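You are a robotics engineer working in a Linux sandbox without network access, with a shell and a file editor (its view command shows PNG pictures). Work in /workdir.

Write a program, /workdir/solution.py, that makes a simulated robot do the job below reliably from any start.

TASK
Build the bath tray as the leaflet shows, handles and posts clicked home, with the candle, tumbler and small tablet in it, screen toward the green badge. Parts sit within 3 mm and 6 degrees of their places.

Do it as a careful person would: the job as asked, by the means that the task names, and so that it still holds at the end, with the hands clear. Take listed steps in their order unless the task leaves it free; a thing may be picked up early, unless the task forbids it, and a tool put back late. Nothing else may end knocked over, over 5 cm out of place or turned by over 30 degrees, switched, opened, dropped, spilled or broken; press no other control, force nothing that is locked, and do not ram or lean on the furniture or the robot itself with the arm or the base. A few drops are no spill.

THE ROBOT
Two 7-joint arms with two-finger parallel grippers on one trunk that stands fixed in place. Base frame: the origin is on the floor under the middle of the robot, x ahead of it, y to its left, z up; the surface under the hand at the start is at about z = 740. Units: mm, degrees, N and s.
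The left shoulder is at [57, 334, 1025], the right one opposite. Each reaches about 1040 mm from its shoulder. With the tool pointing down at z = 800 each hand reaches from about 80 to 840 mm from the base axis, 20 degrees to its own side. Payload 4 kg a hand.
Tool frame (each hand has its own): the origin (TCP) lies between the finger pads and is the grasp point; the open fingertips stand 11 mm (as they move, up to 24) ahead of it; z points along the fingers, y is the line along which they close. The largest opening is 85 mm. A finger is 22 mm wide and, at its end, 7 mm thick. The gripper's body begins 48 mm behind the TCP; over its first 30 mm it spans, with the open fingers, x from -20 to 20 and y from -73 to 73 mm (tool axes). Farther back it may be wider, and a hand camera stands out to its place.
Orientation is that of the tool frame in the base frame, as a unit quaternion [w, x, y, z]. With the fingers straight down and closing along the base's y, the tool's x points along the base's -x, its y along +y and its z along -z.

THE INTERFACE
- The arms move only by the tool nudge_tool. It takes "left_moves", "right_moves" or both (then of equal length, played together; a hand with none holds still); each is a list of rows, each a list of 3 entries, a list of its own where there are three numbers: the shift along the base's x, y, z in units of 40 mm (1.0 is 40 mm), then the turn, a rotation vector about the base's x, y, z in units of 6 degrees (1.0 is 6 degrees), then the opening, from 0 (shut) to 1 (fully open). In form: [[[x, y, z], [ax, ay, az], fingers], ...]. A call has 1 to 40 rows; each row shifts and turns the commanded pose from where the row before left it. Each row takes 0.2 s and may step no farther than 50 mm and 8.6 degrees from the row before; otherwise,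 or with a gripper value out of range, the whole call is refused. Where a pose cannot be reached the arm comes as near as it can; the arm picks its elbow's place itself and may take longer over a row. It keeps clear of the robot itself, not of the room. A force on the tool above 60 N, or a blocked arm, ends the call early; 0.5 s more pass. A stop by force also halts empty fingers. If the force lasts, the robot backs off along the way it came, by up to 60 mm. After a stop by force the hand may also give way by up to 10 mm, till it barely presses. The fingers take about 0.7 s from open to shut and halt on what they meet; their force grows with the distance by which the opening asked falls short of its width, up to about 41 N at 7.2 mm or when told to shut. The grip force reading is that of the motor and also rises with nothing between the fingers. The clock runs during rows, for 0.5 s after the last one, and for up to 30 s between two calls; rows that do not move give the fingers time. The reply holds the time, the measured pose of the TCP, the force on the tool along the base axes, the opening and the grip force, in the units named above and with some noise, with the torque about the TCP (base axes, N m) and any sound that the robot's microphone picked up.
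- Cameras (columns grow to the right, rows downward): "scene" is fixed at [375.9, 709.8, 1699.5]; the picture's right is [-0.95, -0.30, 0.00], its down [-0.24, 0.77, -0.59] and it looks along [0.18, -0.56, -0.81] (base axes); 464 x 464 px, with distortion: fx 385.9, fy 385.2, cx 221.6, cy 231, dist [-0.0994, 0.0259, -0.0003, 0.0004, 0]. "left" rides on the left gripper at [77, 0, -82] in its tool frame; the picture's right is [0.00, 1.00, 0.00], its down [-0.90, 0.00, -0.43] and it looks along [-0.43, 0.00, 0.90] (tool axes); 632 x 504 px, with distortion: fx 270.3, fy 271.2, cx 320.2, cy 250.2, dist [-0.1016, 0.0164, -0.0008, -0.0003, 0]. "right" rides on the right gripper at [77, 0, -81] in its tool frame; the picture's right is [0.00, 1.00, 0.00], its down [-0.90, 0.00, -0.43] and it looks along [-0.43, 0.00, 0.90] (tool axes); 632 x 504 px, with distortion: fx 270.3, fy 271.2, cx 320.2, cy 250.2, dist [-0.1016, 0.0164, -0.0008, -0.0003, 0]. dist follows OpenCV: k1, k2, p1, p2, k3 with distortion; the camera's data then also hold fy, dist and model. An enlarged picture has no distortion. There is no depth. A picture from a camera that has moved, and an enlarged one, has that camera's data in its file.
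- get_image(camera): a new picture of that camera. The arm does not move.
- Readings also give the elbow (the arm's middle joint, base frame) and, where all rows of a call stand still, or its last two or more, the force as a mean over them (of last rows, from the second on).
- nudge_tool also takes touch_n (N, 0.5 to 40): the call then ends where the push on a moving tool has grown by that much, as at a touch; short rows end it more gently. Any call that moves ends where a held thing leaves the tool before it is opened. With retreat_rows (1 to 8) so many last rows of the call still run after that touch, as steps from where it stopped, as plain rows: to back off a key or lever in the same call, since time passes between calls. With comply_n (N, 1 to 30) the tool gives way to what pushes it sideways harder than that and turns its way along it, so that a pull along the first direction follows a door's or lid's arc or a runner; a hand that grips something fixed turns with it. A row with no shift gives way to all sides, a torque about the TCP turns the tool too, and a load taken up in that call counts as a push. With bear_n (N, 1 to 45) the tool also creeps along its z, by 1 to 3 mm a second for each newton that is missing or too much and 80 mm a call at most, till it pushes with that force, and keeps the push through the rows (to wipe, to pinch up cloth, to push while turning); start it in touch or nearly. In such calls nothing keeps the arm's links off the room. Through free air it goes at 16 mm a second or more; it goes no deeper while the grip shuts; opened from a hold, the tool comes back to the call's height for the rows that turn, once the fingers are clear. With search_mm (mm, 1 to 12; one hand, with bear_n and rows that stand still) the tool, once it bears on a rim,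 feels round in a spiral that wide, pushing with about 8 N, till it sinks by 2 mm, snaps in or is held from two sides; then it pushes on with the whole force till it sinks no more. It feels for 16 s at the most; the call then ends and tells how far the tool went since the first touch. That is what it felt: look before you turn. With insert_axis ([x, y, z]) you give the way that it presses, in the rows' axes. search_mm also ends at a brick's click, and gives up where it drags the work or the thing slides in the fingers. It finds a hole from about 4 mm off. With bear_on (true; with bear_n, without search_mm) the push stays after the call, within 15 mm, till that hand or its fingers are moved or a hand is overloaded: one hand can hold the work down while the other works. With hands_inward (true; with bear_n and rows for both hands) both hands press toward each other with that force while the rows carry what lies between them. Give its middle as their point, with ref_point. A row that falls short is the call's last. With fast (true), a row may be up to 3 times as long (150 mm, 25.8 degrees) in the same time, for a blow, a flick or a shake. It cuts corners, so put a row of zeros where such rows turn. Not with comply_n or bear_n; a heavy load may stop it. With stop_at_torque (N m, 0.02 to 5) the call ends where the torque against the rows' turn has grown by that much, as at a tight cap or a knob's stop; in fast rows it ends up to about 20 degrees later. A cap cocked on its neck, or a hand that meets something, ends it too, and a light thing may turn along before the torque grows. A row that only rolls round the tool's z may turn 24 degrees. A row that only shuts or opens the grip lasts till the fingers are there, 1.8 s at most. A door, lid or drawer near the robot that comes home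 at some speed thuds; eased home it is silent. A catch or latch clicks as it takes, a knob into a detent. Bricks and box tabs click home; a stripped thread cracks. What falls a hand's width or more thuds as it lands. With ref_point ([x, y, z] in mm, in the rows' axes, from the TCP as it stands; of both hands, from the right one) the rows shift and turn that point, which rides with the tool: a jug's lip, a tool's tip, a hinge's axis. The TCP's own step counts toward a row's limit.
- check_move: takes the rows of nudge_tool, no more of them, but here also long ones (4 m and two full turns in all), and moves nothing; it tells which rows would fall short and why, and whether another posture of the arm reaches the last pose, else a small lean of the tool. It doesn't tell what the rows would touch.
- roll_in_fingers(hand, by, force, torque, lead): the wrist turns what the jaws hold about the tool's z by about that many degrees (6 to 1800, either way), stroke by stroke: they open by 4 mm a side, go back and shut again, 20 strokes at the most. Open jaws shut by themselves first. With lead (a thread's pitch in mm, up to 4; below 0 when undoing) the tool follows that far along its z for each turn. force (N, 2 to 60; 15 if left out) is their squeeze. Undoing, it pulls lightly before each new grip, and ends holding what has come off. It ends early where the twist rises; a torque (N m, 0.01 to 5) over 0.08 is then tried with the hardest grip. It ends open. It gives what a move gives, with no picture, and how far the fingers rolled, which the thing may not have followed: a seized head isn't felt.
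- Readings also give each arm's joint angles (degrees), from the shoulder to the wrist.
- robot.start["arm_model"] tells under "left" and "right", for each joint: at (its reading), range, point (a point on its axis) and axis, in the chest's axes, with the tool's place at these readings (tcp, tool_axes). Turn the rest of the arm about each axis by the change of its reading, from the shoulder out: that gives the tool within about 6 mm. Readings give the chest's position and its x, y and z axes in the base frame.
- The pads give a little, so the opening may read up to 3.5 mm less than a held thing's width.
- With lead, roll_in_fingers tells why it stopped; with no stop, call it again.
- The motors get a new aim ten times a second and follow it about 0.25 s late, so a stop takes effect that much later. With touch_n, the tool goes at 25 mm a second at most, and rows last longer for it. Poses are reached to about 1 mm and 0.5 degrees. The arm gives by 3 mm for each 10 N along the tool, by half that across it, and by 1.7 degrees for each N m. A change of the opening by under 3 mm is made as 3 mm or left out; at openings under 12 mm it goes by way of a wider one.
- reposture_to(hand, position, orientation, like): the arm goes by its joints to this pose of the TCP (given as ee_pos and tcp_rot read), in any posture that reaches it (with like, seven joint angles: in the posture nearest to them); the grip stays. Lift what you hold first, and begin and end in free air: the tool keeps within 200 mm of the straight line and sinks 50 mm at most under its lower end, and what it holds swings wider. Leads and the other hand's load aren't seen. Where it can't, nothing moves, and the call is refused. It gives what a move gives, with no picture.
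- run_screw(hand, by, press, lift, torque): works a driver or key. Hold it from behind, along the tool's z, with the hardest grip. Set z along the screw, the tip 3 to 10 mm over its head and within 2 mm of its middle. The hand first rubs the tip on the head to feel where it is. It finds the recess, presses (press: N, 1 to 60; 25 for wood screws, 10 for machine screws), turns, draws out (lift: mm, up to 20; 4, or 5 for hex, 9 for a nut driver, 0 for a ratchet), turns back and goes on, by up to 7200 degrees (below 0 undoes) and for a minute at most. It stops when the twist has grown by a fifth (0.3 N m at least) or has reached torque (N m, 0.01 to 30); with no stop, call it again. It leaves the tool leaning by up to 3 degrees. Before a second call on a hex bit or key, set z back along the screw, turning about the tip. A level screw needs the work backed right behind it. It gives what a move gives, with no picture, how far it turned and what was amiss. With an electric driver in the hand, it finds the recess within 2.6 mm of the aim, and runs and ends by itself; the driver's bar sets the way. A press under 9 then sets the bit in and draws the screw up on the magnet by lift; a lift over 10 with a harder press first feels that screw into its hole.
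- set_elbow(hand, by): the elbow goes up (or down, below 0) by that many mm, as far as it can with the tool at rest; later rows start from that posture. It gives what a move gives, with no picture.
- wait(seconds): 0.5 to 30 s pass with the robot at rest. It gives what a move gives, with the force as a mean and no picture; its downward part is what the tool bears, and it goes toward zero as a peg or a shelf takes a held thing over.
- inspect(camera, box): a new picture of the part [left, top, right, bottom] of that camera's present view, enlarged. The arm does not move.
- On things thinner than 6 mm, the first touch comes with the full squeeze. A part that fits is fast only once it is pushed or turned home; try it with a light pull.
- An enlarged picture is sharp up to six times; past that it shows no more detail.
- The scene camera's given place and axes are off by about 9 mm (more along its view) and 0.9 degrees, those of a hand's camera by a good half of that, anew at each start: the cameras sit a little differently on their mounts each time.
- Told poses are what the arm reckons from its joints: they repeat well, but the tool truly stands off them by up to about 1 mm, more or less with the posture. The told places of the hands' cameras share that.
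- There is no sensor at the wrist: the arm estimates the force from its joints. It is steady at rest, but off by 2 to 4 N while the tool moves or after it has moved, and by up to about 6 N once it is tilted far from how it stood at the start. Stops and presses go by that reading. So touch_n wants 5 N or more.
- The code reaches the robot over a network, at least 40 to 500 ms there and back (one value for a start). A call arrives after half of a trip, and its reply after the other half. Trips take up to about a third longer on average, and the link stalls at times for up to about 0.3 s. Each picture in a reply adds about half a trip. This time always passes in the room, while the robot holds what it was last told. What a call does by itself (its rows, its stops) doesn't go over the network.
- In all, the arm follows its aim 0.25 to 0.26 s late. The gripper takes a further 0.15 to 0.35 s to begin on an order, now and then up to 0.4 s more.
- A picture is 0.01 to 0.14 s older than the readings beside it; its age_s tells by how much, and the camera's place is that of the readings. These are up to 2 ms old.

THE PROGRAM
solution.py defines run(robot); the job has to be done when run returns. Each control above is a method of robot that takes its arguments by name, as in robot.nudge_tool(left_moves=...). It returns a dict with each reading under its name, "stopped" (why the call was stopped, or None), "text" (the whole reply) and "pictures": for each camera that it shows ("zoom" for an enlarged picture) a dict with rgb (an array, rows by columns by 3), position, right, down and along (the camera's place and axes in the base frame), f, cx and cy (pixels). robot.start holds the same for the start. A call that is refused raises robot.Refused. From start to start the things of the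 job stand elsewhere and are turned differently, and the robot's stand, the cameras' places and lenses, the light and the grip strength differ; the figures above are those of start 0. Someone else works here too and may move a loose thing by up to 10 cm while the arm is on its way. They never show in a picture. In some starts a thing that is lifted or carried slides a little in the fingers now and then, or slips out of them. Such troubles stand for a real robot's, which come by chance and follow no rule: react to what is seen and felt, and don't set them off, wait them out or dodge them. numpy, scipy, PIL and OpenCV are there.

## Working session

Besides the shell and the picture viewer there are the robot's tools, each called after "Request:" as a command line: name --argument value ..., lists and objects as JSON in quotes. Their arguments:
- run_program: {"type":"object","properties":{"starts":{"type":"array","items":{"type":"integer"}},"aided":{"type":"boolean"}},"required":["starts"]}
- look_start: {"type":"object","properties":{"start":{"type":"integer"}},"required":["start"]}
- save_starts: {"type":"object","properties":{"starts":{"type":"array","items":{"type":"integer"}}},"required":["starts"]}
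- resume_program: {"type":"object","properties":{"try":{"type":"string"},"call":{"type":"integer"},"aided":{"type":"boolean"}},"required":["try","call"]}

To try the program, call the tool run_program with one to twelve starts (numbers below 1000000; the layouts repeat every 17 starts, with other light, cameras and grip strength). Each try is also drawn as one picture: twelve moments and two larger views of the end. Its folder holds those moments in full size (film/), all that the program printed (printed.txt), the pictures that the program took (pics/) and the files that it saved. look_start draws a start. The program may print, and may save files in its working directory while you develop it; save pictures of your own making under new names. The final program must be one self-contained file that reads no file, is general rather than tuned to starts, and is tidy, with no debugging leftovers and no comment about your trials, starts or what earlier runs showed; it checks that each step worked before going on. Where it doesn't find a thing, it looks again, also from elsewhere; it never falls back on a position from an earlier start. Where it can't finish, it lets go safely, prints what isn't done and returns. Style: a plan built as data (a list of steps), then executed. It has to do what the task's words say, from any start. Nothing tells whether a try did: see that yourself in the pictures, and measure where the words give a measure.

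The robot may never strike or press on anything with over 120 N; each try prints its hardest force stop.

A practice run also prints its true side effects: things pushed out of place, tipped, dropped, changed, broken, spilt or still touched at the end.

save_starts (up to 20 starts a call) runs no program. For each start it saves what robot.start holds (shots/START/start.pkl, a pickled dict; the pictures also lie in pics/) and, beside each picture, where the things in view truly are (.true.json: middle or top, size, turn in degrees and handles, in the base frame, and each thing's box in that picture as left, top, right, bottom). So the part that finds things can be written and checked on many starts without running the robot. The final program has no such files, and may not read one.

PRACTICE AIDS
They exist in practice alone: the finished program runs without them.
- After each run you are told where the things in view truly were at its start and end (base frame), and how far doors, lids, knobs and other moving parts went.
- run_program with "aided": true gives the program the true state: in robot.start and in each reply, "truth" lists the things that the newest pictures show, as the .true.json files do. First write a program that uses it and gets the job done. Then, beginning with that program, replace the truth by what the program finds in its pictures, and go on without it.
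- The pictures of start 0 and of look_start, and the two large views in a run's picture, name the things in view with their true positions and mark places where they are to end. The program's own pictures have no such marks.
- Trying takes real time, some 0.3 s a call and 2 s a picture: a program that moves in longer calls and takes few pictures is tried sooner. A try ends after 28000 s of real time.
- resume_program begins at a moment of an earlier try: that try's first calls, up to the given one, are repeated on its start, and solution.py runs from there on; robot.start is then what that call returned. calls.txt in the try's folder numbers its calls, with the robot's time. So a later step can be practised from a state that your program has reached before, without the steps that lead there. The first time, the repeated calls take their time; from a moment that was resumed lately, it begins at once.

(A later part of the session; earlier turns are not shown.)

```bash
cd /workdir && cat src/f_grips.py src/g_plan.py
```

```text
# ---------------------------------------------------------------- choosing grips and ways


@dataclass
class Site:
    """Where a shape can be gripped."""
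    point: tuple
    width: float
    across: np.ndarray = None      # the line along which the fingers close; any line across z if None
    bites: tuple = (5, 3, 1, -1)   # how far the fingertips may pass the point
    cost: float = 0.0
    tips: tuple = (0,)             # by how much the grip may tip the thing about its x
    squeeze: float = 8.0

    @cached_property
    def grips(self):
        """Tool poses in the shape's frame, at the deepest bite."""
        lines, step = (circle(24), 15) if self.across is None else ((self.across, -self.across), 7.5)
        ways = [(line, turn(line * a) @ (X if line[2] else -Z)) for line in lines for a in np.arange(0, 360, step)]
        return np.array([pose(self.point + way * (self.bites[0] - fingertip(self.width)),
                              np.column_stack([np.cross(line, way), line, way])) for line, way in ways])


def along_a_strip(height, width, **more):
    return ([Site((x, 0, height / 2), width, Y, cost=abs(x) / 25, **more) for x in (0, -20, 20, -40, 40, -60, 60)]
            + [Site((x, 0, height / 2), height, Z, (10, 7, 4), cost=2) for x in (-55, 55)])


SLAT_SITES = along_a_strip(14, 44, tips=(0, -6, 6))
SITES = {
    PLAIN_SLAT: SLAT_SITES,
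    PEG_SLAT: SLAT_SITES,
    SOCKET_SLAT: SLAT_SITES + [Site((25, 0, 21), 26, cost=1.5)],
    LEDGE: along_a_strip(20, 26, tips=(0, -7, 7), bites=(8, 6, 4, 2, 0)),
    BAR: along_a_strip(14, 20, tips=(0, -7, 7)),
    HANDLE: [Site((x, 0, 27), 22, Y, (12, 8), cost=abs(x) / 15) for x in (0, -15, 15)]
            + [Site((x, 0, 16.5), 33, Z, (8, 5, 2)) for x in (-42, 42)]
            + [Site((x, 0, 20), 22, Y, (10, 6), cost=3) for x in (-42, 42)],
    POST: [Site((0, 0, 66), 14, None, (12, 8, 4, 0)), *(Site((0, 0, z), 14, None, (8, 4, 0), cost=1) for z in (47, 20))],
    DISH: [Site((0, 0, 14), 48, None, (9, 6, 3))],
    HOLDER: [Site((0, 0, 15), 59, None, (9, 6, 3))],
    CANDLE: [Site((0, 0, 32), 38, None, (11, 8, 5), squeeze=5)],
    TUMBLER: [Site((0, 0, 72), 55, None, (12, 8), squeeze=5)],
    TABLET: [Site((x, 0, 122), 7, Y, (13, 9), cost=abs(x) / 20, tips=(10, 16, 22), squeeze=6) for x in (0, -25, 25)],
}
GAPS = (10, 6.5, 4, 2.5)     # between an open finger and the thing
LONGEST_FALL = 4.0           # where the fingers reach below a thing that is set down
MEETING = np.array([520, 0, TABLE + 10])     # about where one hand passes a thing to the other
STANDOFF = 100.0             # from how far the second hand then comes in straight


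@lru_cache(maxsize=None)
def hand_points(width):
    """Points all over the hand and the wrist, and the room that each wants around it."""
    points = []
    for solid in hand_solids(width) + WRIST:
        spacing = 5 if solid.pose[2, 3] > -20 else 12
        if solid.round:
            points += [np.linspace(*solid.corners().reshape(2, -1, 3), int(solid.half[2] / 8)).reshape(-1, 3)]
        else:
            points += [solid.edges(spacing)[:, 0], solid.corners()]
    points = np.vstack(points)
    return points, 1.5 + 6.5 * ramp(-points[:, 2], 10, 90)


def hand_fits(tool, width, obstacles, spare=0.0):
    points, room = hand_points(round(width))
    points = apply(tool, points)
    return (points[:, 2] - TABLE > room).all() and (obstacles.distance(points, 12 + spare) > room + spare).all()


def widest_gap(tool, width, obstacles, gaps=GAPS):
    """How far the fingers can stand off a thing of that width as the hand comes or goes; None if it does not fit."""
    if hand_fits(tool, width, obstacles):
        for gap in gaps:
            if all(hand_fits(tool @ pose(-Z * back), min(width + 2 * gap, 85), obstacles, min(gap - 2.5, 2) * (back > 0))
                   for back in (0, 6, 20, 45)):
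                return gap
    return None


def strain(chain, tools):
    """How awkward tool poses are for an arm; infinite for those that it cannot take."""
    fingers = tools[..., :3, 2]
    wrist = tools[..., :3, 3] - WRIST_BACK * fingers - chain.shoulder
    reach, outward = norm(wrist), unit(wrist * (1, 1, 0))
    dip = np.arccos(np.clip((reach ** 2 + FOREARM ** 2 - UPPER_ARM ** 2) / (2 * reach * FOREARM), -1, 1))
    dip = (dip - np.arcsin(wrist[..., 2] / reach))[..., None]
    forearm, under_forearm = outward * np.cos(dip) - Z * np.sin(dip), -outward * np.sin(dip) - Z * np.cos(dip)
    camera = (tools[..., :3, 0] + fingers * (tools[..., 2, 0] / (1.001 - fingers[..., 2]))[..., None]) * (1, 1, 0)
    tilt, bend, twist = angle(fingers, -Z), angle(fingers, forearm), angle(camera, outward)
    cost = (tilt / 30 + (tilt / 45) ** 2 + 1.5 * ramp(reach, 680, 725) + 2 * ramp(reach, 330, 260)
            + 2 * ramp(bend, 45, 20) + ramp(bend, 100, 110) + twist / 500 + 2 * ramp(twist, 138, 175))
    possible = (tilt < 72) & (reach > 262) & (reach < 722) & (bend > 20) & (bend < 110) & (angle(fingers, under_forearm) < 100)
    return np.where(possible & chain.in_lane(wrist + chain.shoulder) & chain.in_lane(tools[..., :3, 3]), cost, np.inf)


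def easiest(choices, width, things, spare=0.0):
    """Of choices (cost, arm, tool pose), the arm and pose that are easiest to take and leave the hand room."""
    obstacles = bodies_of(things)
    costs = [cost + strain(arm.chain, tool) + norm((tool - arm.aim)[:3, 3]) / 500 + norm(turn_between(arm.aim, tool)) / 300
             for cost, arm, tool in choices]
    for k in np.argsort(costs)[:np.isfinite(costs).sum()]:
        if hand_fits(choices[k][2], width, obstacles, spare):
            return choices[k][1:]
    raise Trouble("no hand can get there")


@dataclass
class Move:
    """A way to take a thing to a pose."""
    arm: Arm
    thing: Thing
    site: Site
    tip: np.ndarray      # how the grip tips the thing, in its own frame
    grip: np.ndarray     # the tool in the frame of the gripped thing
    gap: float
    goal: np.ndarray
    cost: float

    def grasp(self):
        """The tool's pose as it comes to the thing, and once it has tipped it."""
        end = self.thing.pose @ self.tip @ self.grip
        lead = self.thing.pose[:3, :3] @ (self.site.point - apply(self.tip, self.site.point))
        return shifted(end, lead * (1, 1, 0)), end


def alike(shape, place):
    """The poses in which a shape looks as it does at a place."""
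    return np.array([place @ planar(0, 0, 0, a) for a in np.arange(0, 360, 360 / (shape.fold or 24))])


def moves(arms, thing, goal, others, fall=0.0, leeway=np.zeros(3), shunned=()):
    """The ways to grip a thing and set it at the goal, or at most fall above it, the easiest first.

    The arm has to be able to go on from the goal by leeway. Grips that recur among the shunned moves cost more.
    """
    obstacles, own = bodies_of(others), thing.shape.bodies
    goals = [goal] if goal is thing.pose else alike(thing.shape, goal)
    choices = []
    for arm, site in product(arms, SITES[thing.shape]):
        ends = np.array(goals)[:, None] @ site.grips
        at_goal = np.maximum(strain(arm.chain, ends), strain(arm.chain, pose(leeway) @ ends))
        failures = sum((norm((site.grips - m.grip)[:, :3, 3]) < 10) * (site.grips[:, :3, 0] @ m.grip[:3, 0] > 0.9)
                       for m in shunned)
        for by in site.tips:
            hinge = pose(-Y * np.sign(by) * site.width / 2)
            tip = hinge @ pose(rotation=turn(X * by)) @ inverse(hinge)
            cost = at_goal + strain(arm.chain, thing.pose @ tip @ site.grips) + site.cost
            cost += abs(by) * site.width / 100 + 2 * np.maximum(failures - 1, 0)
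            if not by or (thing.pose[2, 2] > 0.8 and goal is not thing.pose):
                choices += [(cost[i, j], arm, site, tip, site.grips[j], goals[i]) for i, j in np.argwhere(np.isfinite(cost))]
    known = {}

    def checked(test, tool, *more):
        key = (test, tool.round(2).tobytes(), *more[:1])
        if key not in known:
            known[key] = test(tool, *more)
        return known[key]

    def spares_it(grip, width):
        return own.distance(apply(grip, hand_points(round(width + 4))[0]), 5).min() > 1.2

    def lacks(tool, width):
        points, room = hand_points(round(width))
        return max(0.0, (TABLE + room + 0.1 - apply(tool, points)[:, 2]).max())

    for cost, arm, site, tip, deepest, end in sorted(choices, key=lambda choice: choice[0]):
        for bite in site.bites:
            grip = deepest @ pose(Z * (bite - site.bites[0]))
            lift = checked(lacks, end @ grip, site.width)
            move = Move(arm, thing, site, tip, grip, 0, shifted(end, Z * lift), cost + lift / 4)
            entry, grasp = move.grasp()
            if lift > fall or checked(lacks, grasp, site.width) or not checked(spares_it, grip, site.width):
                continue
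            move.gap = checked(widest_gap, entry, site.width, obstacles)
            if move.gap and checked(widest_gap, move.goal @ grip, site.width, obstacles):
                stations = entry @ pose(-Z * 50), entry, shifted(move.goal, Z * 35) @ grip, move.goal @ grip
                if all(checked(arm.chain.posture, arm.chain.within_reach(t)) is not None for t in stations):
                    yield move
                break


def best_move(*args, **more):
    return next(moves(*args, **more), None)


def free_spots(bench, thing, near):
    """Places on the table with room for a thing, those on its way to a point first."""
    spots = np.array([(x, y, TABLE + 10) for x, y in product(*(np.arange(*span, 30.0) for span in bench.area))
                      if cv2.pointPolygonTest(bench.outline, (x, y), True) > 0.7 * thing.shape.radius])
    room = bodies_of(bench.without(thing)).distance(spots, 150) - np.ptp(thing.shape.corners[:, 0]) / 2
    cost = norm(spots - near) + 0.5 * norm(spots - thing.middle) - 2 * room.clip(0, 60)
    chosen = []
    for spot in spots[room > 15][np.argsort(cost[room > 15])]:
        if all(norm(spot - other) > 70 for other in chosen):
            chosen.append(spot)
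    return chosen


def hands_clear(first, second):
    """Whether either of two hands can come and go, open, while the other holds the thing."""
    for still, moving in ((first, second), (second, first)):
        hand = Bodies([(still.grip, hand_solids(still.site.width) + WRIST)])
        points = hand_points(round(min(moving.site.width + 2 * GAPS[1], 85)))[0]
        if any(hand.distance(apply(moving.grip, points - Z * back), 12).min() < 9 for back in (0, 15, 35)):
            return False
    return True


def best_handover(arms, bench, thing, goal, shunned=()):
    """Two moves: one hand holds a thing out, turned, and the other takes it on to the goal."""
    others, placed = bench.without(thing), Thing(thing.shape, goal)
    obstacles, pairs = bodies_of(others), []
    for giver, taker in (arms, arms[::-1]):
        for first, second in product(islice(moves([giver], thing, thing.pose, others, shunned=shunned), 140),
                                     islice(moves([taker], placed, goal, others), 80)):
            spread = angle(first.grip[:3, 2], second.grip[:3, 2])
            if 50 < spread < 140:
                pairs.append((first.cost / 2 + second.cost + (spread / 64) ** 2, first, second))
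    spots = [spot for spot in free_spots(bench, thing, MEETING) if abs(spot[1]) < 180] + [MEETING]

    def at_ease(halt, *both):
        if not all(hand_fits(halt @ m.grip, min(m.site.width + 20, 85), obstacles, 20) for m in both):
            return False
        postures = (m.arm.chain.posture(halt @ m.grip) for m in both)
        return all(joints is not None and abs(joints[6]) < 155 for joints in postures)

    found = []
    for cost, first, second in sorted(pairs, key=lambda pair: pair[0]):
        if not hands_clear(first, second):
            continue
        a, b = first.grip[:3, 2], second.grip[:3, 2]
        up, left = -unit(a + b), unit(b - a) * first.arm.sign
        rest = thing.shape.resting(np.array([np.cross(left, up), left, up]))
        halts = np.array([planar(*spot[:2], height, yaw) @ rest
                          for spot, height, yaw in product(spots, range(50, 200, 25), range(-45, 46, 15))])
        costs = sum(strain(m.arm.chain, halts @ m.grip @ pose(-Z * back)) for m in (first, second) for back in (0, STANDOFF))
        costs = costs / 2 + halts[:, 2, 3] / 50
        for k in np.argsort(costs)[:min(np.isfinite(costs).sum(), 30)]:
            if obstacles.distance(apply(halts[k], thing.shape.points)).min() > 25 and at_ease(halts[k], first, second):
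                found.append((cost + costs[k], [replace(first, goal=halts[k]), replace(second, thing=thing, gap=GAPS[1])]))
                break
        if len(found) > 30:
            break
    return min(found, key=lambda entry: entry[0])[1] if found else None


def nearest_rest(thing):
    """The rotation that lays a thing level on the side that is now lowest."""
    up = np.eye(3)[np.abs(thing.pose[2, :3]).argmax()]
    return Rotation.align_vectors([Z], [up * np.sign(up @ thing.pose[2, :3])])[0].as_matrix()


def best_relay(arms, bench, thing, goal, shunned=()):
    """A move that sets a thing on the table: upright where a new grip takes it to the goal, or else as it lies,
    where the other hand gets at it, or else just into the open."""
    others, spots = bench.without(thing), free_spots(bench, thing, MEETING)[:12]
    ways_on = ((UPRIGHT, lambda arm, placed: best_move(arms, placed, goal, others)),
               (nearest_rest(thing), lambda arm, placed: best_move(set(arms) - {arm}, placed, placed.pose, others)),
               (nearest_rest(thing), lambda arm, placed: best_move([arm], placed, placed.pose, others)))
    for rest, way_on in ways_on:
        found = []
        for rank, spot in enumerate(spot for spot in spots if rest is UPRIGHT or norm(spot - thing.middle) > 50):
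            for yaw in range(0, 360, 45) if rest is not UPRIGHT or thing.shape.fold else [0]:
                halt = planar(*spot[:2], 0, yaw) @ thing.shape.resting(rest)
                first = best_move(arms, thing, halt, others, fall=LONGEST_FALL, shunned=shunned)
                second = first and way_on(first.arm, Thing(thing.shape, halt))
                if second:
                    found.append((first.cost + second.cost + rank / 4, [first]))
            if len(found) > 6 or (rank > 3 and not found):
                break
        if found:
            return min(found, key=lambda entry: entry[0])[1]
    return None


def best_push(arms, bench, thing):
    """An arm and two tool poses between which its shut fingers slide a thing nearer, or into the open."""
    everything, others, points = bodies_of(bench.things), bodies_of(bench.without(thing)), thing.points
    ways = [side * unit(axis * (1, 1, 0)) for axis in thing.pose[:3, :3].T if abs(axis[2]) < 0.5 for side in (-1, 1)]
    choices = []
    for way, length in product(ways, (30, 50, 75)):
        room = [others.distance(points + way * length * share + Z * 2, 25).min() for share in (0.25, 0.5, 0.75, 1)]
        margin = [cv2.pointPolygonTest(bench.outline, (thing.middle + way * by)[:2], True) for by in (0, length)]
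        if min(room) < 0 or margin[1] < min(margin[0], 0):
            continue
        behind = np.r_[(thing.middle + way * ((points - thing.middle) @ way).min())[:2], points[:, 2].min()]
        for arm, camera, tilt, off in product(arms, range(0, 360, 90), (0, 15, 25, 35, 45), (12, 18, 26, 34)):
            lean = turn(np.cross(unit((behind - arm.chain.shoulder) * (1, 1, 0)), Z) * tilt)
            tips = pose(behind - way * off + Z * (4 + tilt / 7), lean)
            start = tips @ tool_down(0, 0, fingertip(0), heading(way) + camera)
            end = shifted(start, way * (length + 8))
            cost = (strain(arm.chain, start) + strain(arm.chain, end) + norm(thing.middle + way * length - MEETING) / 15
                    - room[-1] / 3 - min(off - tilt / 2.5, 18) / 6)
            choices.append((cost, arm, start, end))
    for cost, arm, start, end in sorted(choices, key=lambda choice: choice[0]):
        if np.isfinite(cost) and hand_fits(start, 0, everything) and hand_fits(end, 0, others):
            return arm, start, end
    raise Trouble("no grip suits it as it lies")


def way_to(arm, goal, things):
    """Tool poses that lead up, across and down to the goal, as low as is safe; None if the joints do not allow it.

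    A long way keeps above all places to which someone may have moved a tall thing.
    """
    placed = [(t.pose, t.shape.solids) for t in things]
    obstacles = Bodies(placed)
    points = hand_points(round(max(arm.opening, arm.width)))[0][::2]
    if arm.load:
        points = np.vstack([points, apply(arm.hold, arm.load.shape.points)])

    def room(tool, bodies=obstacles):
        at = apply(tool, points)
        return min(bodies.distance(at, 30).min(), at[:, 2].min() - TABLE)

    start, chain = arm.aim, arm.chain
    least = min(room(start) - 1, room(goal) - 1, 10)
    if norm((goal - start)[:3, 3]) < 50 and norm(turn_between(start, goal)) < 25:
        path = glide(start, goal, step=20)
        if all(room(t) > least for t in path) and chain.follow(arm.joints, path) is not None:
            return path
    feared = Bodies(placed + [(pose(t.middle * (1, 1, 0)), [rod(240, TABLE, t.points[:, 2].max() - 14)])
                              for t in things if t.shape in (TUMBLER, POST, CANDLE) and not t.fitted])
    for righted, laps, level in product((False, True), (0, -1, 1), np.arange(min(start[2, 3], goal[2, 3]), 1130, 20)):
        up, over = (chain.aloft(t, level, righted) for t in (start, goal))
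        rise, across, sink = glide(start, up), [chain.within_reach(t) for t in glide(up, over, laps, step=34)], glide(over, goal)
        if all(room(t, feared) > 24 for t in [up] + across) and not (righted and min(map(room, rise + sink)) < least):
            if chain.follow(arm.joints, rise + across + sink) is not None:
                return rise + across + sink
    return None


# ---------------------------------------------------------------- the plan


@dataclass(eq=False)
class Step:
    """A part and its place on the tray: x runs away from the badge and y along the frame, to the left of it."""
    shape: Shape
    place: np.ndarray
    sink: float              # how far it goes down over its pegs or into its seat
    clicks: bool = False
    lean: float = 0.0        # how far it leans back at the end
    play: float = 2.5        # how far it may be seen to sit off its place

    @property
    def final(self):
        return self.place @ pose(rotation=turn(-X * self.lean))

    def met_by(self, actual, tray):
        """Whether a part's pose is that of its place."""
        wanted = tray @ self.final
        off = apply(actual, self.shape.middle) - apply(wanted, self.shape.middle)
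        if self.shape.fold:
            askew = min(norm(turn_between(actual, t)) for t in alike(self.shape, wanted))
        else:
            askew = angle(actual[:3, 2], wanted[:3, 2])
        return norm(off[:2]) < self.play and abs(off[2] - self.clicks) < 3 and askew < 5 + self.clicks

    def __str__(self):
        y = self.place[1, 3]
        return f"{self.shape.name} ({'middle' if y == 0 else 'left' if y > 0 else 'right'})"


CUP_FLOOR = DECK + 13
PLAN = (
    [Step(SOCKET_SLAT, planar(0, k * PITCH, RAIL_TOP), 11) for k in (1, -1)]
    + [Step(PLAIN_SLAT, planar(0, k * PITCH, RAIL_TOP), 11) for k in (-2, 0, 2)]
    + [Step(PEG_SLAT, planar(0, k * PITCH, RAIL_TOP), 11) for k in (3, -3)]
    + [Step(HANDLE, planar(0, y, RAIL_TOP), 11, clicks=True) for y in (-262, 262)]
    + [Step(POST, planar(25, k * PITCH, DECK + 1), 15, clicks=True) for k in (1, -1)]
    + [Step(LEDGE, planar(-25, 0, DECK, 90), 9),
       Step(BAR, planar(25, 0, DECK + 85, 90), 10),
       Step(HOLDER, planar(0, -3 * PITCH, DECK), 9),
       Step(DISH, planar(0, 3 * PITCH, DECK), 9),
       Step(CANDLE, planar(0, 3 * PITCH, CUP_FLOOR), 13),
       Step(TUMBLER, planar(0, -3 * PITCH, CUP_FLOOR), 14),
       Step(TABLET, planar(-26, 0, DECK + 13, -90), 7, lean=24, play=2.0)])
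```

```bash
cd /workdir && sed -n 1,300p src/h_build.py
```

```text
# ---------------------------------------------------------------- doing it

HIGH = 1040.0
SURVEY = ((540, 500, 90), (600, 500, 0), (540, 500, -90), (540, 150, -90), (600, 150, 0), (540, 150, 90))
IN_FINGERS = (2.5, 1, 7, 1.5, 4, 1.5)     # how far a held thing may slide and turn: y from pad to pad, z downward
LOOSELY = (6, 6, 6, 4, 4, 4)
ATTEMPTS = 8
HARDEST_PRESS = 47.0


class Builder:
    """Carries out the steps of the plan with whichever arm suits, while the other watches from the side."""

    def __init__(self, robot):
        self.arms = [Arm(robot, side) for side in ("left", "right")]
        self.troubles = (Trouble, robot.Refused)
        self.bench = None
        self.lost = []         # things that are no longer where they were last seen
        self.clicked = []      # steps whose part was heard to click home

    def other(self, arm):
        return self.arms[arm is self.arms[0]]

    def part_at(self, step):
        """The thing that sits at a step's place, if any."""
        for thing in self.bench.things if self.bench else []:
            if thing.shape is step.shape and step.met_by(thing.pose, self.bench.frame.pose):
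                thing.carrier = self.bench.frame
                return thing
        return None

    def undone(self):
        return [step for step in PLAN if not self.part_at(step) or (step.clicks and step not in self.clicked)]

    # moving

    def park(self, arm):
        for tilt in (30, 24, 18):
            aside = pose((480, arm.chain.midline + arm.sign * 470, HIGH), turn(X * (180 - arm.sign * tilt)))
            joints = arm.chain.posture(aside)
            if joints is not None and joints[5] < 100:
                break
        if norm((arm.aim - aside)[:3, 3]) > 30 or norm(turn_between(arm.aim, aside)) > 10:
            self.travel(arm, aside, alone=False)
            arm.raise_elbow()

    def travel(self, arm, goal, opening=None, alone=True):
        """Takes a hand through free air to a pose."""
        if alone:
            self.park(self.other(arm))
        things = self.bench.without(*(a.load for a in self.arms)) if self.bench else []
        path = way_to(arm, goal, things)
        if path is None:
            up, over = (arm.chain.aloft(t, HIGH + 40, arm.chain.posture(arm.chain.aloft(t, HIGH + 40)) is None)
                        for t in (arm.aim, goal))
            self.go(arm, glide(arm.aim, up))
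            arm.reposture(over)
            path = way_to(arm, goal, things)
        if path is None:
            raise Trouble("the arm finds no way there")
        if self.go(arm, path, opening, rest=1):
            raise Trouble("the arm was stopped on its way")
        for _ in range(2):
            if norm((arm.tool - goal)[:3, 3]) < 2.5 and norm(turn_between(arm.tool, goal)) < 1.2:
                return
            self.go(arm, [], rest=2)
        arm.aim = arm.tool

    def go(self, arm, path, opening=None, **options):
        """Plays a path and makes sure that the load is still in the fingers. Returns why the arm stopped early."""
        stop = arm.play(path, opening, **options)
        if arm.load:
            thing = arm.load
            thing.pose = arm.tool @ arm.hold
            if arm.width < arm.opening + 1.0:
                arm.load = None
                self.lose(thing)
                raise Trouble("it slipped out of the fingers")
        return stop

    def ease_down(self, arm, goal):
        """Lowers the load to a pose in short steps, each of which makes up for what the last one missed."""
        lead, twist = np.zeros((2, 3))
        wanted = arm.aim @ arm.hold
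        for height in (4, 2, 1, 0.5, 0):
            miss, askew = (wanted - arm.tool @ arm.hold)[:3, 3] * (1, 1, 0), turn_between(arm.tool @ arm.hold, wanted)
            if height < 2 and norm(miss) < 0.5 and norm(askew) < 0.5:
                return
            lead += (1 if height == 4 else 0.8) * miss.clip(-3, 3)
            twist += 0.5 * askew.clip(-1, 1) * (norm(askew) > 0.35)
            wanted = shifted(goal, Z * height)
            self.go(arm, glide(arm.aim, nudged(wanted, pose(wanted[:3, 3]), np.r_[lead, twist]) @ inverse(arm.hold), step=10))

    # finding things

    def survey(self):
        """Looks over the table with both hands; again and from other places if that shows too little."""
        starts = {arm: tool_down(540, arm.sign * 500, HIGH, arm.sign * 90) for arm in self.arms}
        for arm in self.arms:
            arm.reposture(starts[arm])
        for shift in (0, -60, 60):
            pictures = []
            for arm in self.arms:
                for x, y, camera in SURVEY:
                    tool = tool_down(x + shift, arm.sign * y, HIGH, arm.sign * camera)
                    self.travel(arm, arm.chain.within_reach(tool), 85, alone=self.bench is not None)
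                    pictures.append(arm.snapshot())
                self.travel(arm, starts[arm], alone=False)
            if self.take_in(pictures) and self.face_badge():
                return
        raise DeadEnd("the frame with its badge is not to be seen")

    def take_in(self, pictures):
        """Measures where the cameras sit on the hands and finds the parts. Returns whether the frame is among them."""
        for arm in self.arms:
            arm.camera.mount = arm.camera.told
        views = [View(*picture) for picture in pictures]
        frames = [Thing(FRAME, t) for t in propose(views, FRAME, FRAME.resting(UPRIGHT), [], BEFORE_THE_ROBOT, 1)]
        if not frames:
            return False
        slats = propose(views, PLAIN_SLAT, PLAIN_SLAT.resting(UPRIGHT), frames, BEFORE_THE_ROBOT, 5)
        for arm in self.arms:
            calibrate(arm.camera, [v for v in views if v.camera is arm.camera], frames + [Thing(PLAIN_SLAT, t) for t in slats])
        views = [View(*picture) for picture in pictures]
        bench = Bench(frames[0])
        if not bench.measure_tray(views):
            return False
        bench.find(views, LEAFLET_ITEM, ((bench.frame.middle[0] + 200, 1150), bench.area[1]))
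        self.bench = bench
        for arm in self.arms:
            arm.chain.midline = bench.frame.middle[1]
        self.take_stock(views, bench.area)
        return True

    def face_badge(self):
        """Turns the frame's model so that its x points away from the green badge. Returns whether that is found."""
        frame = self.bench.frame
        for by in (0, 180) if frame.pose[0, 0] > 0 else (180, 180):
            frame.pose = spun(frame, by)
            side = apply(frame.pose, list(product([-86], range(-12, 13, 3), range(10, 19, 2))))
            arm = self.look_from(apply(frame.pose, (-190, 0, 290)), side.mean(0))
            view = arm.look(side)
            if view.sample(view.colour("green"), view.project(side)[0]).mean() > 0.25:
                return True
        return False

    def look_from(self, eye, target, arms=None):
        """Takes a hand's camera about to a point, with a target in its view. Returns the arm."""
        choices = []
        for arm, camera, rise in product(arms or self.arms, range(0, 360, 15), (0, 40, 80)):
            tool = tool_down(0, 0, 0, camera)
            wanted = shifted(tool, eye - (tool @ arm.camera.mount)[:3, 3])
            tool = arm.chain.within_reach(shifted(wanted, Z * rise), spare=15)
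            seen = apply(inverse(tool), target) - arm.camera.mount[:3, 3]
            aside = abs(np.degrees(np.arctan2(-seen[0], seen[2])) - 12) / 12 + abs(np.degrees(np.arctan2(seen[1], seen[2]))) / 40
            choices.append((norm((tool - wanted)[:3, 3]) / 25 + aside, arm, tool))
        arm, tool = easiest(choices, 85, self.bench.things, 25)
        self.travel(arm, tool, 85)
        return arm

    def look_around(self, centre, points=None):
        """Views of a spot from up to three sides; enlarged about the points, if some are given."""
        arm = min(self.arms, key=lambda a: norm(a.chain.shoulder - centre) + norm(a.aim[:3, 3] - centre) / 4)
        centre, views = np.r_[centre[:2], TABLE], []
        for side in circle(3):
            with suppress(*self.troubles):
                views.append(self.look_from(centre + side * 100 + Z * 290, centre, [arm]).look(points))
        return views

    def side_view(self, arm, thing):
        """What the waiting arm sees of a thing over the tray, as a list of one view or none."""
        around = thing.middle + circle(8) * 70
        view = self.other(arm).look(np.vstack([thing.points, around * (1, 1, 0) + Z * (TABLE + DECK)])).without(arm.hand)
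        return [view] if self.bench.anchor(view) else []

    def front_view(self, thing):
        """The same from before the face of a thing that leans on the tray."""
        sight = turn(Z * heading(thing.pose[:3, 0])) @ turn(-X * 135)
        eye = pose(thing.middle - 250 * sight[:, 2], sight)
        arm, tool = easiest([(0, arm, eye @ pose(rotation=turn(Z * roll) @ turn(Y * 12)) @ pose(-arm.camera.mount[:3, 3]))
                             for arm in self.arms for roll in range(0, 360, 15)], 85, self.bench.things, 25)
        self.travel(arm, tool, 85)
        view = arm.look()
        return [view] if self.bench.anchor(view) else []

    def lose(self, *things):
        for thing in things:
            self.lost.append(thing)
            self.bench.forget(thing)

    def take_stock(self, views, area):
        """Checks the known things against the views, and looks in them for missing ones that rest as usual."""
        self.bench.measure_tray(views)
        self.lose(*self.bench.gone(views))
        for item in KIT:
            if item.shape is not POST:
                self.bench.find(views, item, area)

    def examine(self, thing):
        """Takes a closer look at what may be a missing part: whether it is one, and which way up it lies."""
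        views = self.look_around(thing.middle, thing.points)
        result = refit(views, thing, self.bench.things, LOOSELY)
        if result.beats(0.58):
            thing.pose = self.bench.way_up(views, replace(thing, pose=result.pose))
            self.bench.things.append(thing)

    def search(self, shape, *last_seen):
        """Looks for the missing things of a shape: about where they were last seen, then all over the table."""
        bench, item = self.bench, next(item for item in KIT if item.shape is shape)
        spots = [np.array([x, bench.frame.middle[1] + y, TABLE]) for y in (450, 150, -150, -450) for x in (400, 700)]
        for thing in last_seen:
            spots = sorted(spots + [thing.middle], key=lambda spot: norm(spot - thing.middle))
        for spot in spots:
            if bench.missing(item) <= 0:
                return
            views, known = self.look_around(spot), bench.things[:]
            area = np.clip(spot[:2, None] + (-240, 240), bench.area[:, :1], bench.area[:, 1:])
            self.take_stock(views, area)
            usual = [t for t in bench.without(*known) if t.shape is shape and not t.carrier]
            if shape in SITES and bench.missing(item) + len(usual):
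                bench.things = bench.without(*usual)
                for thing in bench.tumbled(views, shape, area, [*usual, *last_seen])[:3]:
                    if bench.missing(item):
                        self.examine(thing)

    def review(self):
        """Looks the whole tray over: where it stands, and whether all that was fitted is still on it."""
        views = [view for y in (170, -170) for view in self.look_around(apply(self.bench.frame.pose, Y * y))]
        if not self.bench.find_tray(views):
            raise Trouble("the tray is not to be seen")
        self.lose(*self.bench.gone(views))

    def confirm(self, arm, thing):
        """Looks whether a thing and those around it still are where they were seen, and brings its pose up to date."""
        views, bench = [arm.look()], self.bench
        for seen in [thing.carrier, thing] if thing.carrier else [thing]:
            if seen.carrier:
                views.append(arm.look(seen.points))
            result = refit(views, seen, bench.things, (3, 3, 0.5, 0.5, 0.5, 3) if seen.carrier else (10, 10, 1, 0.5, 0.5, 6))
            if not result.beats(0.48) or not marked(views, Thing(seen.shape, result.pose)):
                self.lose(seen)
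                break
            shift = (apply(result.pose, seen.shape.middle) - seen.middle) * (1, 1, 0)
            bench.move(seen, shifted(spun(seen, turn_between(seen.pose, result.pose)[2]), shift))
        self.lose(*(t for t in bench.gone(views[:1]) if not t.fitted))
        if self.lost:
            raise Trouble("things are no longer where they were")

    def measure_load(self, arm, views):
        """Finds how the load lies in the fingers. Returns False if the views should show it but do not."""
        thing = arm.load
        pivot = arm.tool @ pose(Z * 12, turn(Y * heading(-arm.tool[2, [2, 0]])))
        freedom = (0.2,) + IN_FINGERS[1:] if thing.shape is TABLET else IN_FINGERS     # both cameras see it end on
        result = refit(views, thing, self.bench.things, freedom, pivot)
        if result.support > 0.3 and result.count > 25:
            thing.pose, arm.hold = result.pose, inverse(arm.tool) @ result.pose
        return result.support > 0.3 or result.count <= 25

    # handling

    def parts_for(self, step):
        """The loose parts that would do for a step: first those that lie on the tray, then that from its side."""
        def on_tray(part):
            return (np.abs(apply(tray, part.points)[:, :2]) < FRAME.corners.max(0)[:2]).all(1).any()

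        def side(part):      # one that has to be turned up changes hands
            return apply(tray, part.middle)[1] * (1 if part.pose[2, 2] > 0.7 else -1)

        for _ in range(2):
            if not self.bench.loose(step.shape):
                self.search(step.shape)
        tray = inverse(self.bench.frame.pose)
        parts = sorted(self.bench.loose(step.shape), key=side)
        if not parts:
            raise DeadEnd(f"{step}: it is nowhere to be seen")
        rank = sum(s.shape is step.shape and s.place[1, 3] < step.place[1, 3] for s in self.undone())
        parts.insert(0, parts.pop(min(rank, len(parts) - 1)))
        return sorted(parts, key=on_tray, reverse=True)

    def choose(self, step, parts, shunned):
        """The next moves for a step, if there are any, and whether they end at the step's place."""
        bench = self.bench
        goal, top = bench.frame.pose @ step.place, 2 * step.shape.middle
        leeway = apply(bench.frame.pose @ step.final, top) - apply(goal, top)
        for part in parts:
            move = best_move(self.arms, part, goal, bench.without(part), leeway=leeway, shunned=shunned)
            legs = [move] if move else best_handover(self.arms, bench, part, goal, shunned)
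            if legs:
                return legs, True
            legs = best_relay(self.arms, bench, part, goal, shunned)
            if legs:
                return legs, False
        return [], False

    def push(self, thing):
        """Slides a thing that cannot be gripped where it lies."""
        arm, start, end = best_push(self.arms, self.bench, thing)
        self.travel(arm, arm.chain.within_reach(shifted(start, Z * 50)), 0)
        self.confirm(arm, thing)
        if not self.go(arm, glide(arm.aim, start, step=5), touch_n=10):
```

```bash
cd /workdir && sed -n 300,570p src/h_build.py; cat dev/t42.py
```

```text
        if not self.go(arm, glide(arm.aim, start, step=5), touch_n=10):
            self.go(arm, glide(start, end, step=5), touch_n=12)
        self.go(arm, glide(arm.aim, arm.chain.within_reach(shifted(arm.aim, Z * 50 + 0.1 * (start - end)[:3, 3])), step=12))
        self.bench.move(thing, shifted(thing.pose, (end - start)[:3, 3]))
        self.lose(thing)

    def grip(self, move):
        """Comes in straight and shuts the fingers on a thing. Returns what went wrong, or None."""
        arm, thing, site = move.arm, move.thing, move.site
        entry, grasp = move.grasp()
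        self.go(arm, glide(arm.aim, arm.chain.within_reach(entry @ pose(-Z * 36))))
        if self.go(arm, glide(arm.aim, entry, step=5), touch_n=10):
            self.go(arm, glide(arm.aim, arm.aim @ pose(-Z * 40)))
            return "the fingers met something on their way to it"
        if norm((grasp - entry)[:3, 3]) > 5:
            self.go(arm, glide(entry, grasp, step=5), site.width + 10)
        self.go(arm, [grasp], site.width - site.squeeze, rest=4)
        if not max(site.width - 4.5, arm.opening + 1.0) < arm.width < site.width + 2.5:
            self.let_go(arm, site.width + 2 * move.gap)
            return "the fingers did not close on it"
        arm.load, arm.hold, thing.carrier = thing, inverse(arm.tool) @ thing.pose @ move.tip, None
        arm.hold = shifted(arm.hold, -Y * apply(arm.hold, site.point)[1])
        return None

    def pick(self, move):
        arm, thing = move.arm, move.thing
        self.travel(arm, arm.chain.within_reach(move.grasp()[0] @ pose(-Z * 50)), move.site.width + 2 * move.gap)
        self.confirm(arm, thing)
        arm.origin = replace(thing, pose=thing.pose @ move.tip)
        fault = self.grip(move)
        if fault:
            self.lose(thing.carrier or thing)
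            raise Trouble(fault)
        self.go(arm, glide(arm.aim, arm.chain.within_reach(shifted(arm.aim, Z * 24)), step=8))

    def hand_over(self, first, second):
        """Holds the load out and lets the other hand take it."""
        giver, taker = first.arm, second.arm
        self.travel(giver, first.goal @ inverse(giver.hold))
        self.measure_load(giver, [giver.look()])
        try:
            self.travel(taker, second.grasp()[0] @ pose(-Z * STANDOFF), second.site.width + 2 * second.gap, alone=False)
            self.go(taker, glide(taker.aim, second.grasp()[0] @ pose(-Z * 55)), rest=1)
            self.go(giver, [])
            seen = self.measure_load(giver, [giver.look().without(taker.hand), taker.look().without(giver.hand)])
            fault = self.grip(second) if seen else "it cannot be made out in the fingers"
            if fault:
                raise Trouble(fault)
            taker.origin = None
            self.let_go(giver, first.site.width + 2 * second.gap)
        finally:
            free = giver if taker.load else taker
            self.go(free, glide(free.aim, free.chain.within_reach(free.aim @ pose(-Z * 60))))
            self.park(free)

    def let_go(self, arm, opening=None):
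        """Opens the fingers as far as there is room and draws the hand back."""
        if opening is None:
            gap = widest_gap(shifted(arm.tool, Z * 1.5), arm.width + 1, bodies_of(self.bench.without(arm.load)), GAPS[1:])
            opening = arm.width + 2 + 2 * (gap or GAPS[-1])
        arm.load = None
        self.go(arm, [], opening, rest=2)
        self.go(arm, glide(arm.aim, arm.aim @ pose(-Z * 20), step=10)
                + [arm.chain.within_reach(arm.aim @ pose(-Z * 50))], rest=1)

    def lean_back(self, arm, lean):
        """Lets the load sink back between the loosened fingers till it leans that far, on its rest."""
        thing, arm.load = arm.load, None
        top, axes = 2 * thing.shape.middle, thing.pose[:3, :3]
        self.go(arm, [], 22, rest=2)
        self.go(arm, [shifted(arm.aim, axes @ (turn(-X * by) @ top - top) * 0.92)
                      for by in np.linspace(0, lean + 90 - angle(axes[:, 1], Z), 14)])
        self.let_go(arm, 50)

    def set_down(self, arm, goal):
        """Lowers the load to a pose, or till it touches, and lets it go."""
        thing = arm.load
        self.travel(arm, shifted(goal, Z * 30) @ inverse(arm.hold))
        self.measure_load(arm, [arm.look()])
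        end = goal @ inverse(arm.hold)
        self.go(arm, glide(arm.aim, shifted(end, Z * 18), step=10))
        if self.go(arm, glide(arm.aim, shifted(end, -Z * 1.5), step=2), touch_n=8):
            self.go(arm, [shifted(arm.aim, Z * 0.5)])
        if thing.shape is TABLET:
            self.lean_back(arm, STAND_LEAN)
            thing.pose = planar(*goal[:3, 3], heading(goal[:3, 0])) @ pose(rotation=turn(-X * STAND_LEAN))
        else:
            self.let_go(arm)
            thing.pose = goal

    def put_back(self, arm):
        """Frees a hand: sets its load where it took it from, or else on a free spot."""
        thing, origin = arm.load, arm.origin
        if origin and np.isfinite(strain(arm.chain, origin.pose @ inverse(arm.hold))):
            self.set_down(arm, origin.pose)
            thing.carrier = origin.carrier
            return
        rest = thing.shape.resting(nearest_rest(thing))
        choices = [(rank / 4, arm, planar(*spot[:2], 0, yaw) @ rest @ inverse(arm.hold))
                   for rank, spot in enumerate(free_spots(self.bench, thing, thing.middle)) for yaw in range(0, 360, 30)]
        self.set_down(arm, easiest(choices, arm.width + 10, self.bench.without(thing))[1] @ arm.hold)

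    def insert(self, move, step):
        """Lines the load up with its place, by sight, and lowers it till it is seated."""
        arm, thing, bench = move.arm, move.thing, self.bench
        place = inverse(bench.frame.pose) @ move.goal

        def above(height):
            return shifted(bench.frame.pose @ place, Z * height) @ inverse(arm.hold)

        def measure():
            views = [arm.look()]
            if not bench.measure_tray(views):
                self.lost.append(bench.frame)
                raise Trouble("the tray is no longer where it was")
            if not self.measure_load(arm, views + self.side_view(arm, thing)):
                raise Trouble("it cannot be made out in the fingers")

        def lower():
            self.go(arm, glide(arm.aim, shifted(arm.aim, Z * (above(-3) - arm.aim)[2, 3]), step=1.5), touch_n=10)

        def seated():
            return (thing.pose - bench.frame.pose @ place)[2, 3] < 3.5

        self.travel(arm, above(step.sink + 22))
        measure()
        for retry in range(3):
            self.go(arm, glide(arm.aim, above(step.sink + 9), step=10), rest=1)
            measure()
            self.ease_down(arm, above(step.sink + 1.5) @ arm.hold)
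            lower()
            if retry and not seated():      # feel round for the seat under a light push
                self.go(arm, [shifted(arm.aim, side * (1.5 + retry / 2) - Z * 2.5) for side in [0, *circle(12), X, 0]])
                lower()
            measure()
            if seated():
                break
        else:
            self.go(arm, glide(arm.aim, above(step.sink + 22), step=10))
            raise Trouble("it does not go into its seat")
        self.go(arm, [shifted(arm.aim, Z * ((arm.tool - arm.aim)[2, 3] + 0.3))])
        if step.lean:
            self.go(arm, [shifted(arm.aim, -2.5 * thing.pose[:3, 1])])      # to the front of the groove
            self.lean_back(arm, step.lean)
        else:
            self.let_go(arm)

    def check(self, arm, thing, step):
        """Looks whether a part that was let go sits in its place; from more sides if the first look leaves doubt."""
        bench = self.bench
        thing.pose, thing.carrier = bench.frame.pose @ step.final, bench.frame
        for thorough in (False, True):
            views = self.look_around(thing.middle) if thorough else [arm.look()]
            bench.measure_tray(views)
            more = self.front_view(thing) if step.lean else [] if thorough else self.side_view(arm, thing)
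            result = refit(views[:1] + more if more else views, thing, bench.things, LOOSELY)
            seen = result.beats(0.56) and marked(views, Thing(thing.shape, result.pose))
            if seen and step.met_by(result.pose, bench.frame.pose):
                return
        thing.pose, thing.carrier = result.pose, None
        if not seen:
            self.lose(thing)
        raise Trouble("it does not sit in its place")

    def press(self, step):
        """Presses a seated part with the shut fingers, a little harder each time, till it clicks home."""
        part = self.part_at(step)
        top = apply(part.pose, 2 * part.shape.middle) + Z * fingertip(0)
        arm, tool = easiest([(0, arm, tool_down(*top, camera)) for arm in self.arms for camera in range(0, 360, 15)],
                            0, self.bench.without(part))
        self.travel(arm, shifted(tool, Z * 30))
        self.go(arm, [], 0, rest=2)
        snaps, idle = arm.snaps, arm.force[2]
        if not self.go(arm, glide(arm.aim, shifted(tool, Z * 3), step=4), touch_n=10):
            while arm.snaps == snaps and arm.force[2] - idle < HARDEST_PRESS and arm.tool[2, 3] > top[2] - 6:
                self.go(arm, glide(arm.aim, shifted(arm.aim, -Z * (3 if arm.force[2] - idle < 35 else 1.5)), step=1.5), rest=1)
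        clicked = arm.snaps > snaps
        if clicked and arm.force[2] - idle < 40:
            self.go(arm, glide(arm.aim, shifted(arm.aim, -Z * 3), step=1.5), rest=1)
        self.go(arm, glide(arm.aim, shifted(tool, Z * 30), step=10))
        if not clicked:
            self.check(arm, part, step)
            raise Trouble("it does not click home")
        self.clicked.append(step)

    # following the plan

    def bring(self, step, shunned):
        """Takes a part to its place, or one move nearer to it."""
        parts = self.parts_for(step)
        legs, final = self.choose(step, parts, shunned)
        if not legs:
            self.push(parts[0])
            return
        arm, thing = legs[-1].arm, legs[-1].thing
        snaps = arm.snaps
        try:
            self.pick(legs[0])
            if len(legs) > 1:
                self.hand_over(*legs)
            if final:
                self.insert(legs[-1], step)
                self.check(arm, thing, step)
                self.clicked += [step] * (arm.snaps > snaps)
            else:
                self.set_down(arm, legs[-1].goal)
                thing.pose = planar(*thing.middle[:2], 0) @ thing.shape.resting(thing.pose[:3, :3])
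        except self.troubles:
            shunned += legs + [leg for leg in legs if leg.arm.load]
            raise

    def recover(self):
        """Frees the hands and finds again what was lost."""
        for arm in self.arms:
            if arm.load:
                self.put_back(arm)
        while self.lost:
            thing = self.lost.pop()
            if thing.shape is FRAME:
                self.review()
            else:
                self.search(thing.shape, thing)

    def attempt(self, step, shunned):
        """Does the next thing that a step needs."""
        self.recover()
        if step not in self.undone()[:1]:
            return
        if not self.part_at(step):
            self.bring(step, shunned)
        if self.part_at(step) and step in self.undone():
            self.press(step)
        if not self.undone():
            self.review()
            self.recover()

    def build(self):
        """Works at the first step that is not done, again and again, till none is left."""
        attempts, shunned, why = dict.fromkeys(PLAN, 0), {step: [] for step in PLAN}, ""
        while self.undone():
            step = self.undone()[0]
            attempts[step] += 1
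            if attempts[step] > ATTEMPTS:
                raise DeadEnd(f"{step}: {why}")
            try:
                self.attempt(step, shunned[step])
            except self.troubles as trouble:
                why = trouble

    def stand_clear(self):
        for action, arm in product((self.put_back, self.park), self.arms):
            try:
                if arm.load or action == self.park:
                    action(arm)
            except self.troubles as trouble:
                print(f"The {arm.side} hand is not clear: {trouble}.")


def run(robot):
    builder = Builder(robot)
    try:
        builder.survey()
        builder.build()
    except Exception as trouble:      # whatever it is, the hands have to let go safely
        print(f"Stopped: {trouble}.")
    builder.stand_clear()
    undone = builder.undone()
    print("Not done: " + ", ".join(map(str, undone)) + "." if undone else "The bath tray is built.")
from fits import *
import time
def close_fit(views,thing,others):
    best=refit(views,thing,others,LOOSELY); chance=np.random.default_rng(0); k=0
    for k in range(16):
        if best.beats(0.85) or best.support<0.35: break
        base=Thing(thing.shape,best.pose)
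        guess=Thing(thing.shape,nudged(best.pose,pose(base.middle),chance.normal(size=6)*(5,5,10,14,14,6)))
        f=fit(views,guess,others,(16,8,3,1.5,1.2),(10,10,10,12,12,10))
        if f.support>best.support and f.count>best.count/2: best=f
    return best,k
for run in sys.argv[1:]:
    for e in entries(run):
        if e['who']!='examine': continue
        vs=getviews(e); me,th=getthings(e); f0=refit(vs,me,th,LOOSELY)
        if f0.beats(0.85) or f0.support<0.35: continue
        t0=time.time(); f,k=close_fit(vs,me,th); t=Thing(me.shape,f.pose); B=getbench(e)
        print(run[-3:],e['n'],me.shape.name.split()[-1],f'{f0.support:.2f}/{f0.weakest:.2f}>{f.support:.2f}/{f.weakest:.2f} n{f.count} d{norm(t.middle-me.middle):.0f} t{angle(f0.pose[:3,2],Z):.0f}>{angle(f.pose[:3,2],Z):.0f} k{k} {time.time()-t0:.0f}s','' if B.possible(vs,t) else 'IMP',f"E{norm(t.middle-e['truth']['centre']):.0f}" if e['truth'] else '',flush=True)
```

```bash
cd /workdir && cat dev/ed.py dev/build.sh && cat dev/t_log.py | head -120
```

```text
def sub(f,a,b,n=1):
    f='/workdir/'+f; s=open(f).read(); assert a in s,(f,a); open(f,'w').write(s.replace(a,b,n))
def between(f,a,b,new):
    f='/workdir/'+f; s=open(f).read(); i=s.index(a); j=s.index(b,i); open(f,'w').write(s[:i]+new+s[j:])
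A,B,C,D,E,F,G,H=['src/'+n+'.py' for n in 'a_geom b_shapes c_vision d_arm e_bench f_grips g_plan h_build'.split()]
#!/bin/bash
cd /workdir
cat src/*.py > dev/sol.py
cp dev/sol.py solution.py
for t in "$@"; do cat dev/$t >> solution.py; done


# ---- dev logging
import pickle, time, traceback, re as _re
_F=open('log.txt','w'); _S={'t':0,'n':0,'pic':0,'k':0}; _REC=[]
def log(*a): print(f"[{_S['n']} {_S['t']:.0f}]",*a,file=_F,flush=True)
def _r(v,n=1): return np.round(np.asarray(v,float),n).tolist()
class _Robot:
    def __init__(s,r):
        s.r=r; s.start=r.start; s.Refused=r.Refused; s.f=open('rec.pkl','wb'); s.rec('start',{},r.start)
    def rec(s,name,kw,rep):
        d=dict(rep); d['pictures']={k:{a:b for a,b in p.items() if a!='rgb'} for k,p in (rep.get('pictures') or {}).items()}
        pickle.dump((name,kw,d),s.f); s.f.flush()
    def __getattr__(s,name):
        def call(**kw):
            _S['n']+=1
            try: rep=getattr(s.r,name)(**kw)
            except s.Refused as e: log('REFUSED',name,e); s.rec(name,kw,{'refused':str(e)}); raise
            s.rec(name,kw,rep); _S['t']=rep.get('t') or _S['t']
            if name in('get_image','inspect'):
                t=rep.get('truth') or []; _S['truth']=_S.get('truth',[])+list(t['things'] if isinstance(t,dict) else t)
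                if 'heard' in rep['text']: log('  . pic',[l for l in rep['text'].split('\n') if 'heard' in l])
            else:
                _S['truth']=[]
                h=kw.get('hand') or ('left' if 'left_moves' in kw else 'right')
                ex=[l for l in rep['text'].split('\n') if l and not l.startswith(('left_','right_','chest','t:')) and 'allow a turn' not in l and not l.startswith('stopped')]
                o={k:v for k,v in kw.items() if 'moves' not in k and k not in('orientation','like','position','hand')}
                log('  .',h[0],name[:3],len(kw.get(h+'_moves',[])),o or '',_r(rep[h+'_ee_pos']),'F',_r(rep[h+'_force'],0),'w',rep[h+'_width'],rep['stopped'] or '',' '.join(ex)[:300])
            return rep
        return call
def _draw(view,things):
    im=view.rgb[:,:,::-1].astype(np.uint8).copy(); eye=view.eye[:3,3]
    for t in things:
        at,out,ol=t.shape.seen_edges(apply(inverse(t.pose),eye)); at=apply(t.pose,at); k=view.shows(at)
        for (x,y),o in zip(view.project(at[k])[0].round().astype(int),ol[k]): im[y:y+2,x:x+2]=(0,0,255) if o else (0,255,0)
    return im
_vi=View.__init__
def _vinit(s,p,c,w,t):
    _vi(s,p,c,w,t); s.raw=(p,c,w,t); s.call=_S['n']; s.hands=[]
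View.__init__=_vinit
_vw=View.without
def _vwo(s,h): s.hands.append((h[0],2*abs(h[1][0].pose[1,3])-7.5)); return _vw(s,h)
View.without=_vwo
def _pack(views):
    return [dict(call=v.call,pic={a:b for a,b in v.raw[0].items() if a!='rgb'},cam=dict(vars(v.camera)),width=v.raw[2],tool=v.raw[3],now=v.tool,hands=v.hands) for v in views]
def _things(ts): return [(t.shape.name,t.pose,ts.index(t.carrier) if t.carrier in ts else None) for t in ts]
_D=open('fits.pkl','wb')
def _true(thing,p):
    key=thing.shape.name.split()[-1]; c=[t for t in _S.get('truth',[]) if t['name'].split()[-1]==key and 'centre' in t]
    return min(c,key=lambda t:norm(np.array(t['centre'])-p),default=None)
def _report(who,views,thing,f,pic=True):
    m=apply(f.pose,thing.shape.middle); t=_true(thing,m)
    log('  fit',who,thing.shape.name,len(views),f'sup {f.support:.2f} n {f.count} weak {f.weakest:.2f} d',_r(m-thing.middle),'r',_r(turn_between(thing.pose,f.pose)),'at',_r(m),*(('ERR',_r(m-t['centre']),'tilt',t.get('tilt')) if t else ()))
    if pic: cv2.imwrite(f"f{_S['n']:03d}_{thing.shape.name.split()[-1]}.jpg",np.hstack([cv2.resize(_draw(v,[Thing(thing.shape,f.pose)]),(712,584)) for v in views]))
    return t
_fit=fit
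def fit(views,thing,others,*a,**k):
    f=_fit(views,thing,others,*a,**k); st=traceback.extract_stack(limit=3); who=st[1].name
    if len(views)<=3 and (who=='fit_tray' and (f.support<0.6 or norm((f.pose-thing.pose)[:3,3])>1.5) or who=='gone' and f.support<0.4 and f.count>20):
        _report(st[0].name if who=='fit_tray' else who,views,thing,f,f.support<0.5)
    return f
_refit=refit
def refit(views,thing,others,*a):
    f=_refit(views,thing,others,*a); who=traceback.extract_stack(limit=2)[0].name
    t=_report(who,views,thing,f)
    pickle.dump(dict(who=who,n=_S['n'],views=_pack(views),thing=(thing.shape.name,thing.pose),index=others.index(thing) if thing in others else None,others=_things(others),args=a,result=f.pose,truth=t),_D); _D.flush()
    return f
_ts=Builder.take_stock
def _take(s,views,area):
    pickle.dump(dict(who='stock',n=_S['n'],views=_pack(views),others=_things(s.bench.things),area=area,shapes=[i.shape.name for i in KIT if s.bench.missing(i)],truth=_S.get('truth')),_D); _D.flush()
    return _ts(s,views,area)
Builder.take_stock=_take
def _wrap(cls,name,before=None,after=None):
    old=getattr(cls,name)
    def new(self,*a,**k):
        if before: log(name.upper(),before(self,*a,**k))
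        try: r=old(self,*a,**k)
        except Exception as e:
            if not getattr(e,'seen',0): log('TROUBLE',name,e if isinstance(e,Trouble) else traceback.format_exc()); e.seen=1
            raise
        if after: log(name.upper(),'->',after(self,r))
        return r
    setattr(cls,name,new)
_wrap(Builder,'survey',None,lambda s,r:[(t.shape.name,*_r(t.middle,0)) for t in s.bench.things])
_wrap(Builder,'attempt',lambda s,st,sh:str(st))
_wrap(Builder,'pick',lambda s,m:f"{m.arm.side} {m.thing.shape.name} at {_r(m.thing.middle,0)} site {m.site.point} tilt {angle(m.grasp()[1][:3,2],-Z):.0f} tip {angle(m.tip[:3,2],Z):.0f} gap {m.gap} cost {m.cost:.1f} to {_r(m.goal[:3,3],0)}")
for _n in('insert','set_down','search','press','hand_over','put_back','check','review','push'):
    if hasattr(Builder,_n): _wrap(Builder,_n,lambda *a,**k:'')
_wrap(Builder,'choose')
_run=run
def run(robot):
    try: _run(robot if type(robot).__name__=='Replay' else _Robot(robot))
    except Exception: log(traceback.format_exc()); print('EXC',traceback.format_exc()[-200:])
    log('END')
_wrap(Builder,'take_stock',None,lambda s,r:['missing']+[i.shape.name for i in KIT if s.bench.missing(i)])
_ex=Builder.examine
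def _exa(s,t):
    z=t.pose[:3,:3].copy(); _ex(s,t); log('EXAMINED',t.shape.name,'kept' if t in s.bench.things else 'DROPPED',_r(t.middle,0),'tilt',round(angle(t.pose[:3,2],Z)),'flip',_r(np.diag(z.T@t.pose[:3,:3]),0))
Builder.examine=_exa
_lo=Builder.lose
def _lose(s,*ts):
    if ts: log('LOSE',traceback.extract_stack(limit=2)[0].name,[(t.shape.name,*_r(t.middle,0)) for t in ts])
    _lo(s,*ts)
Builder.lose=_lose
```

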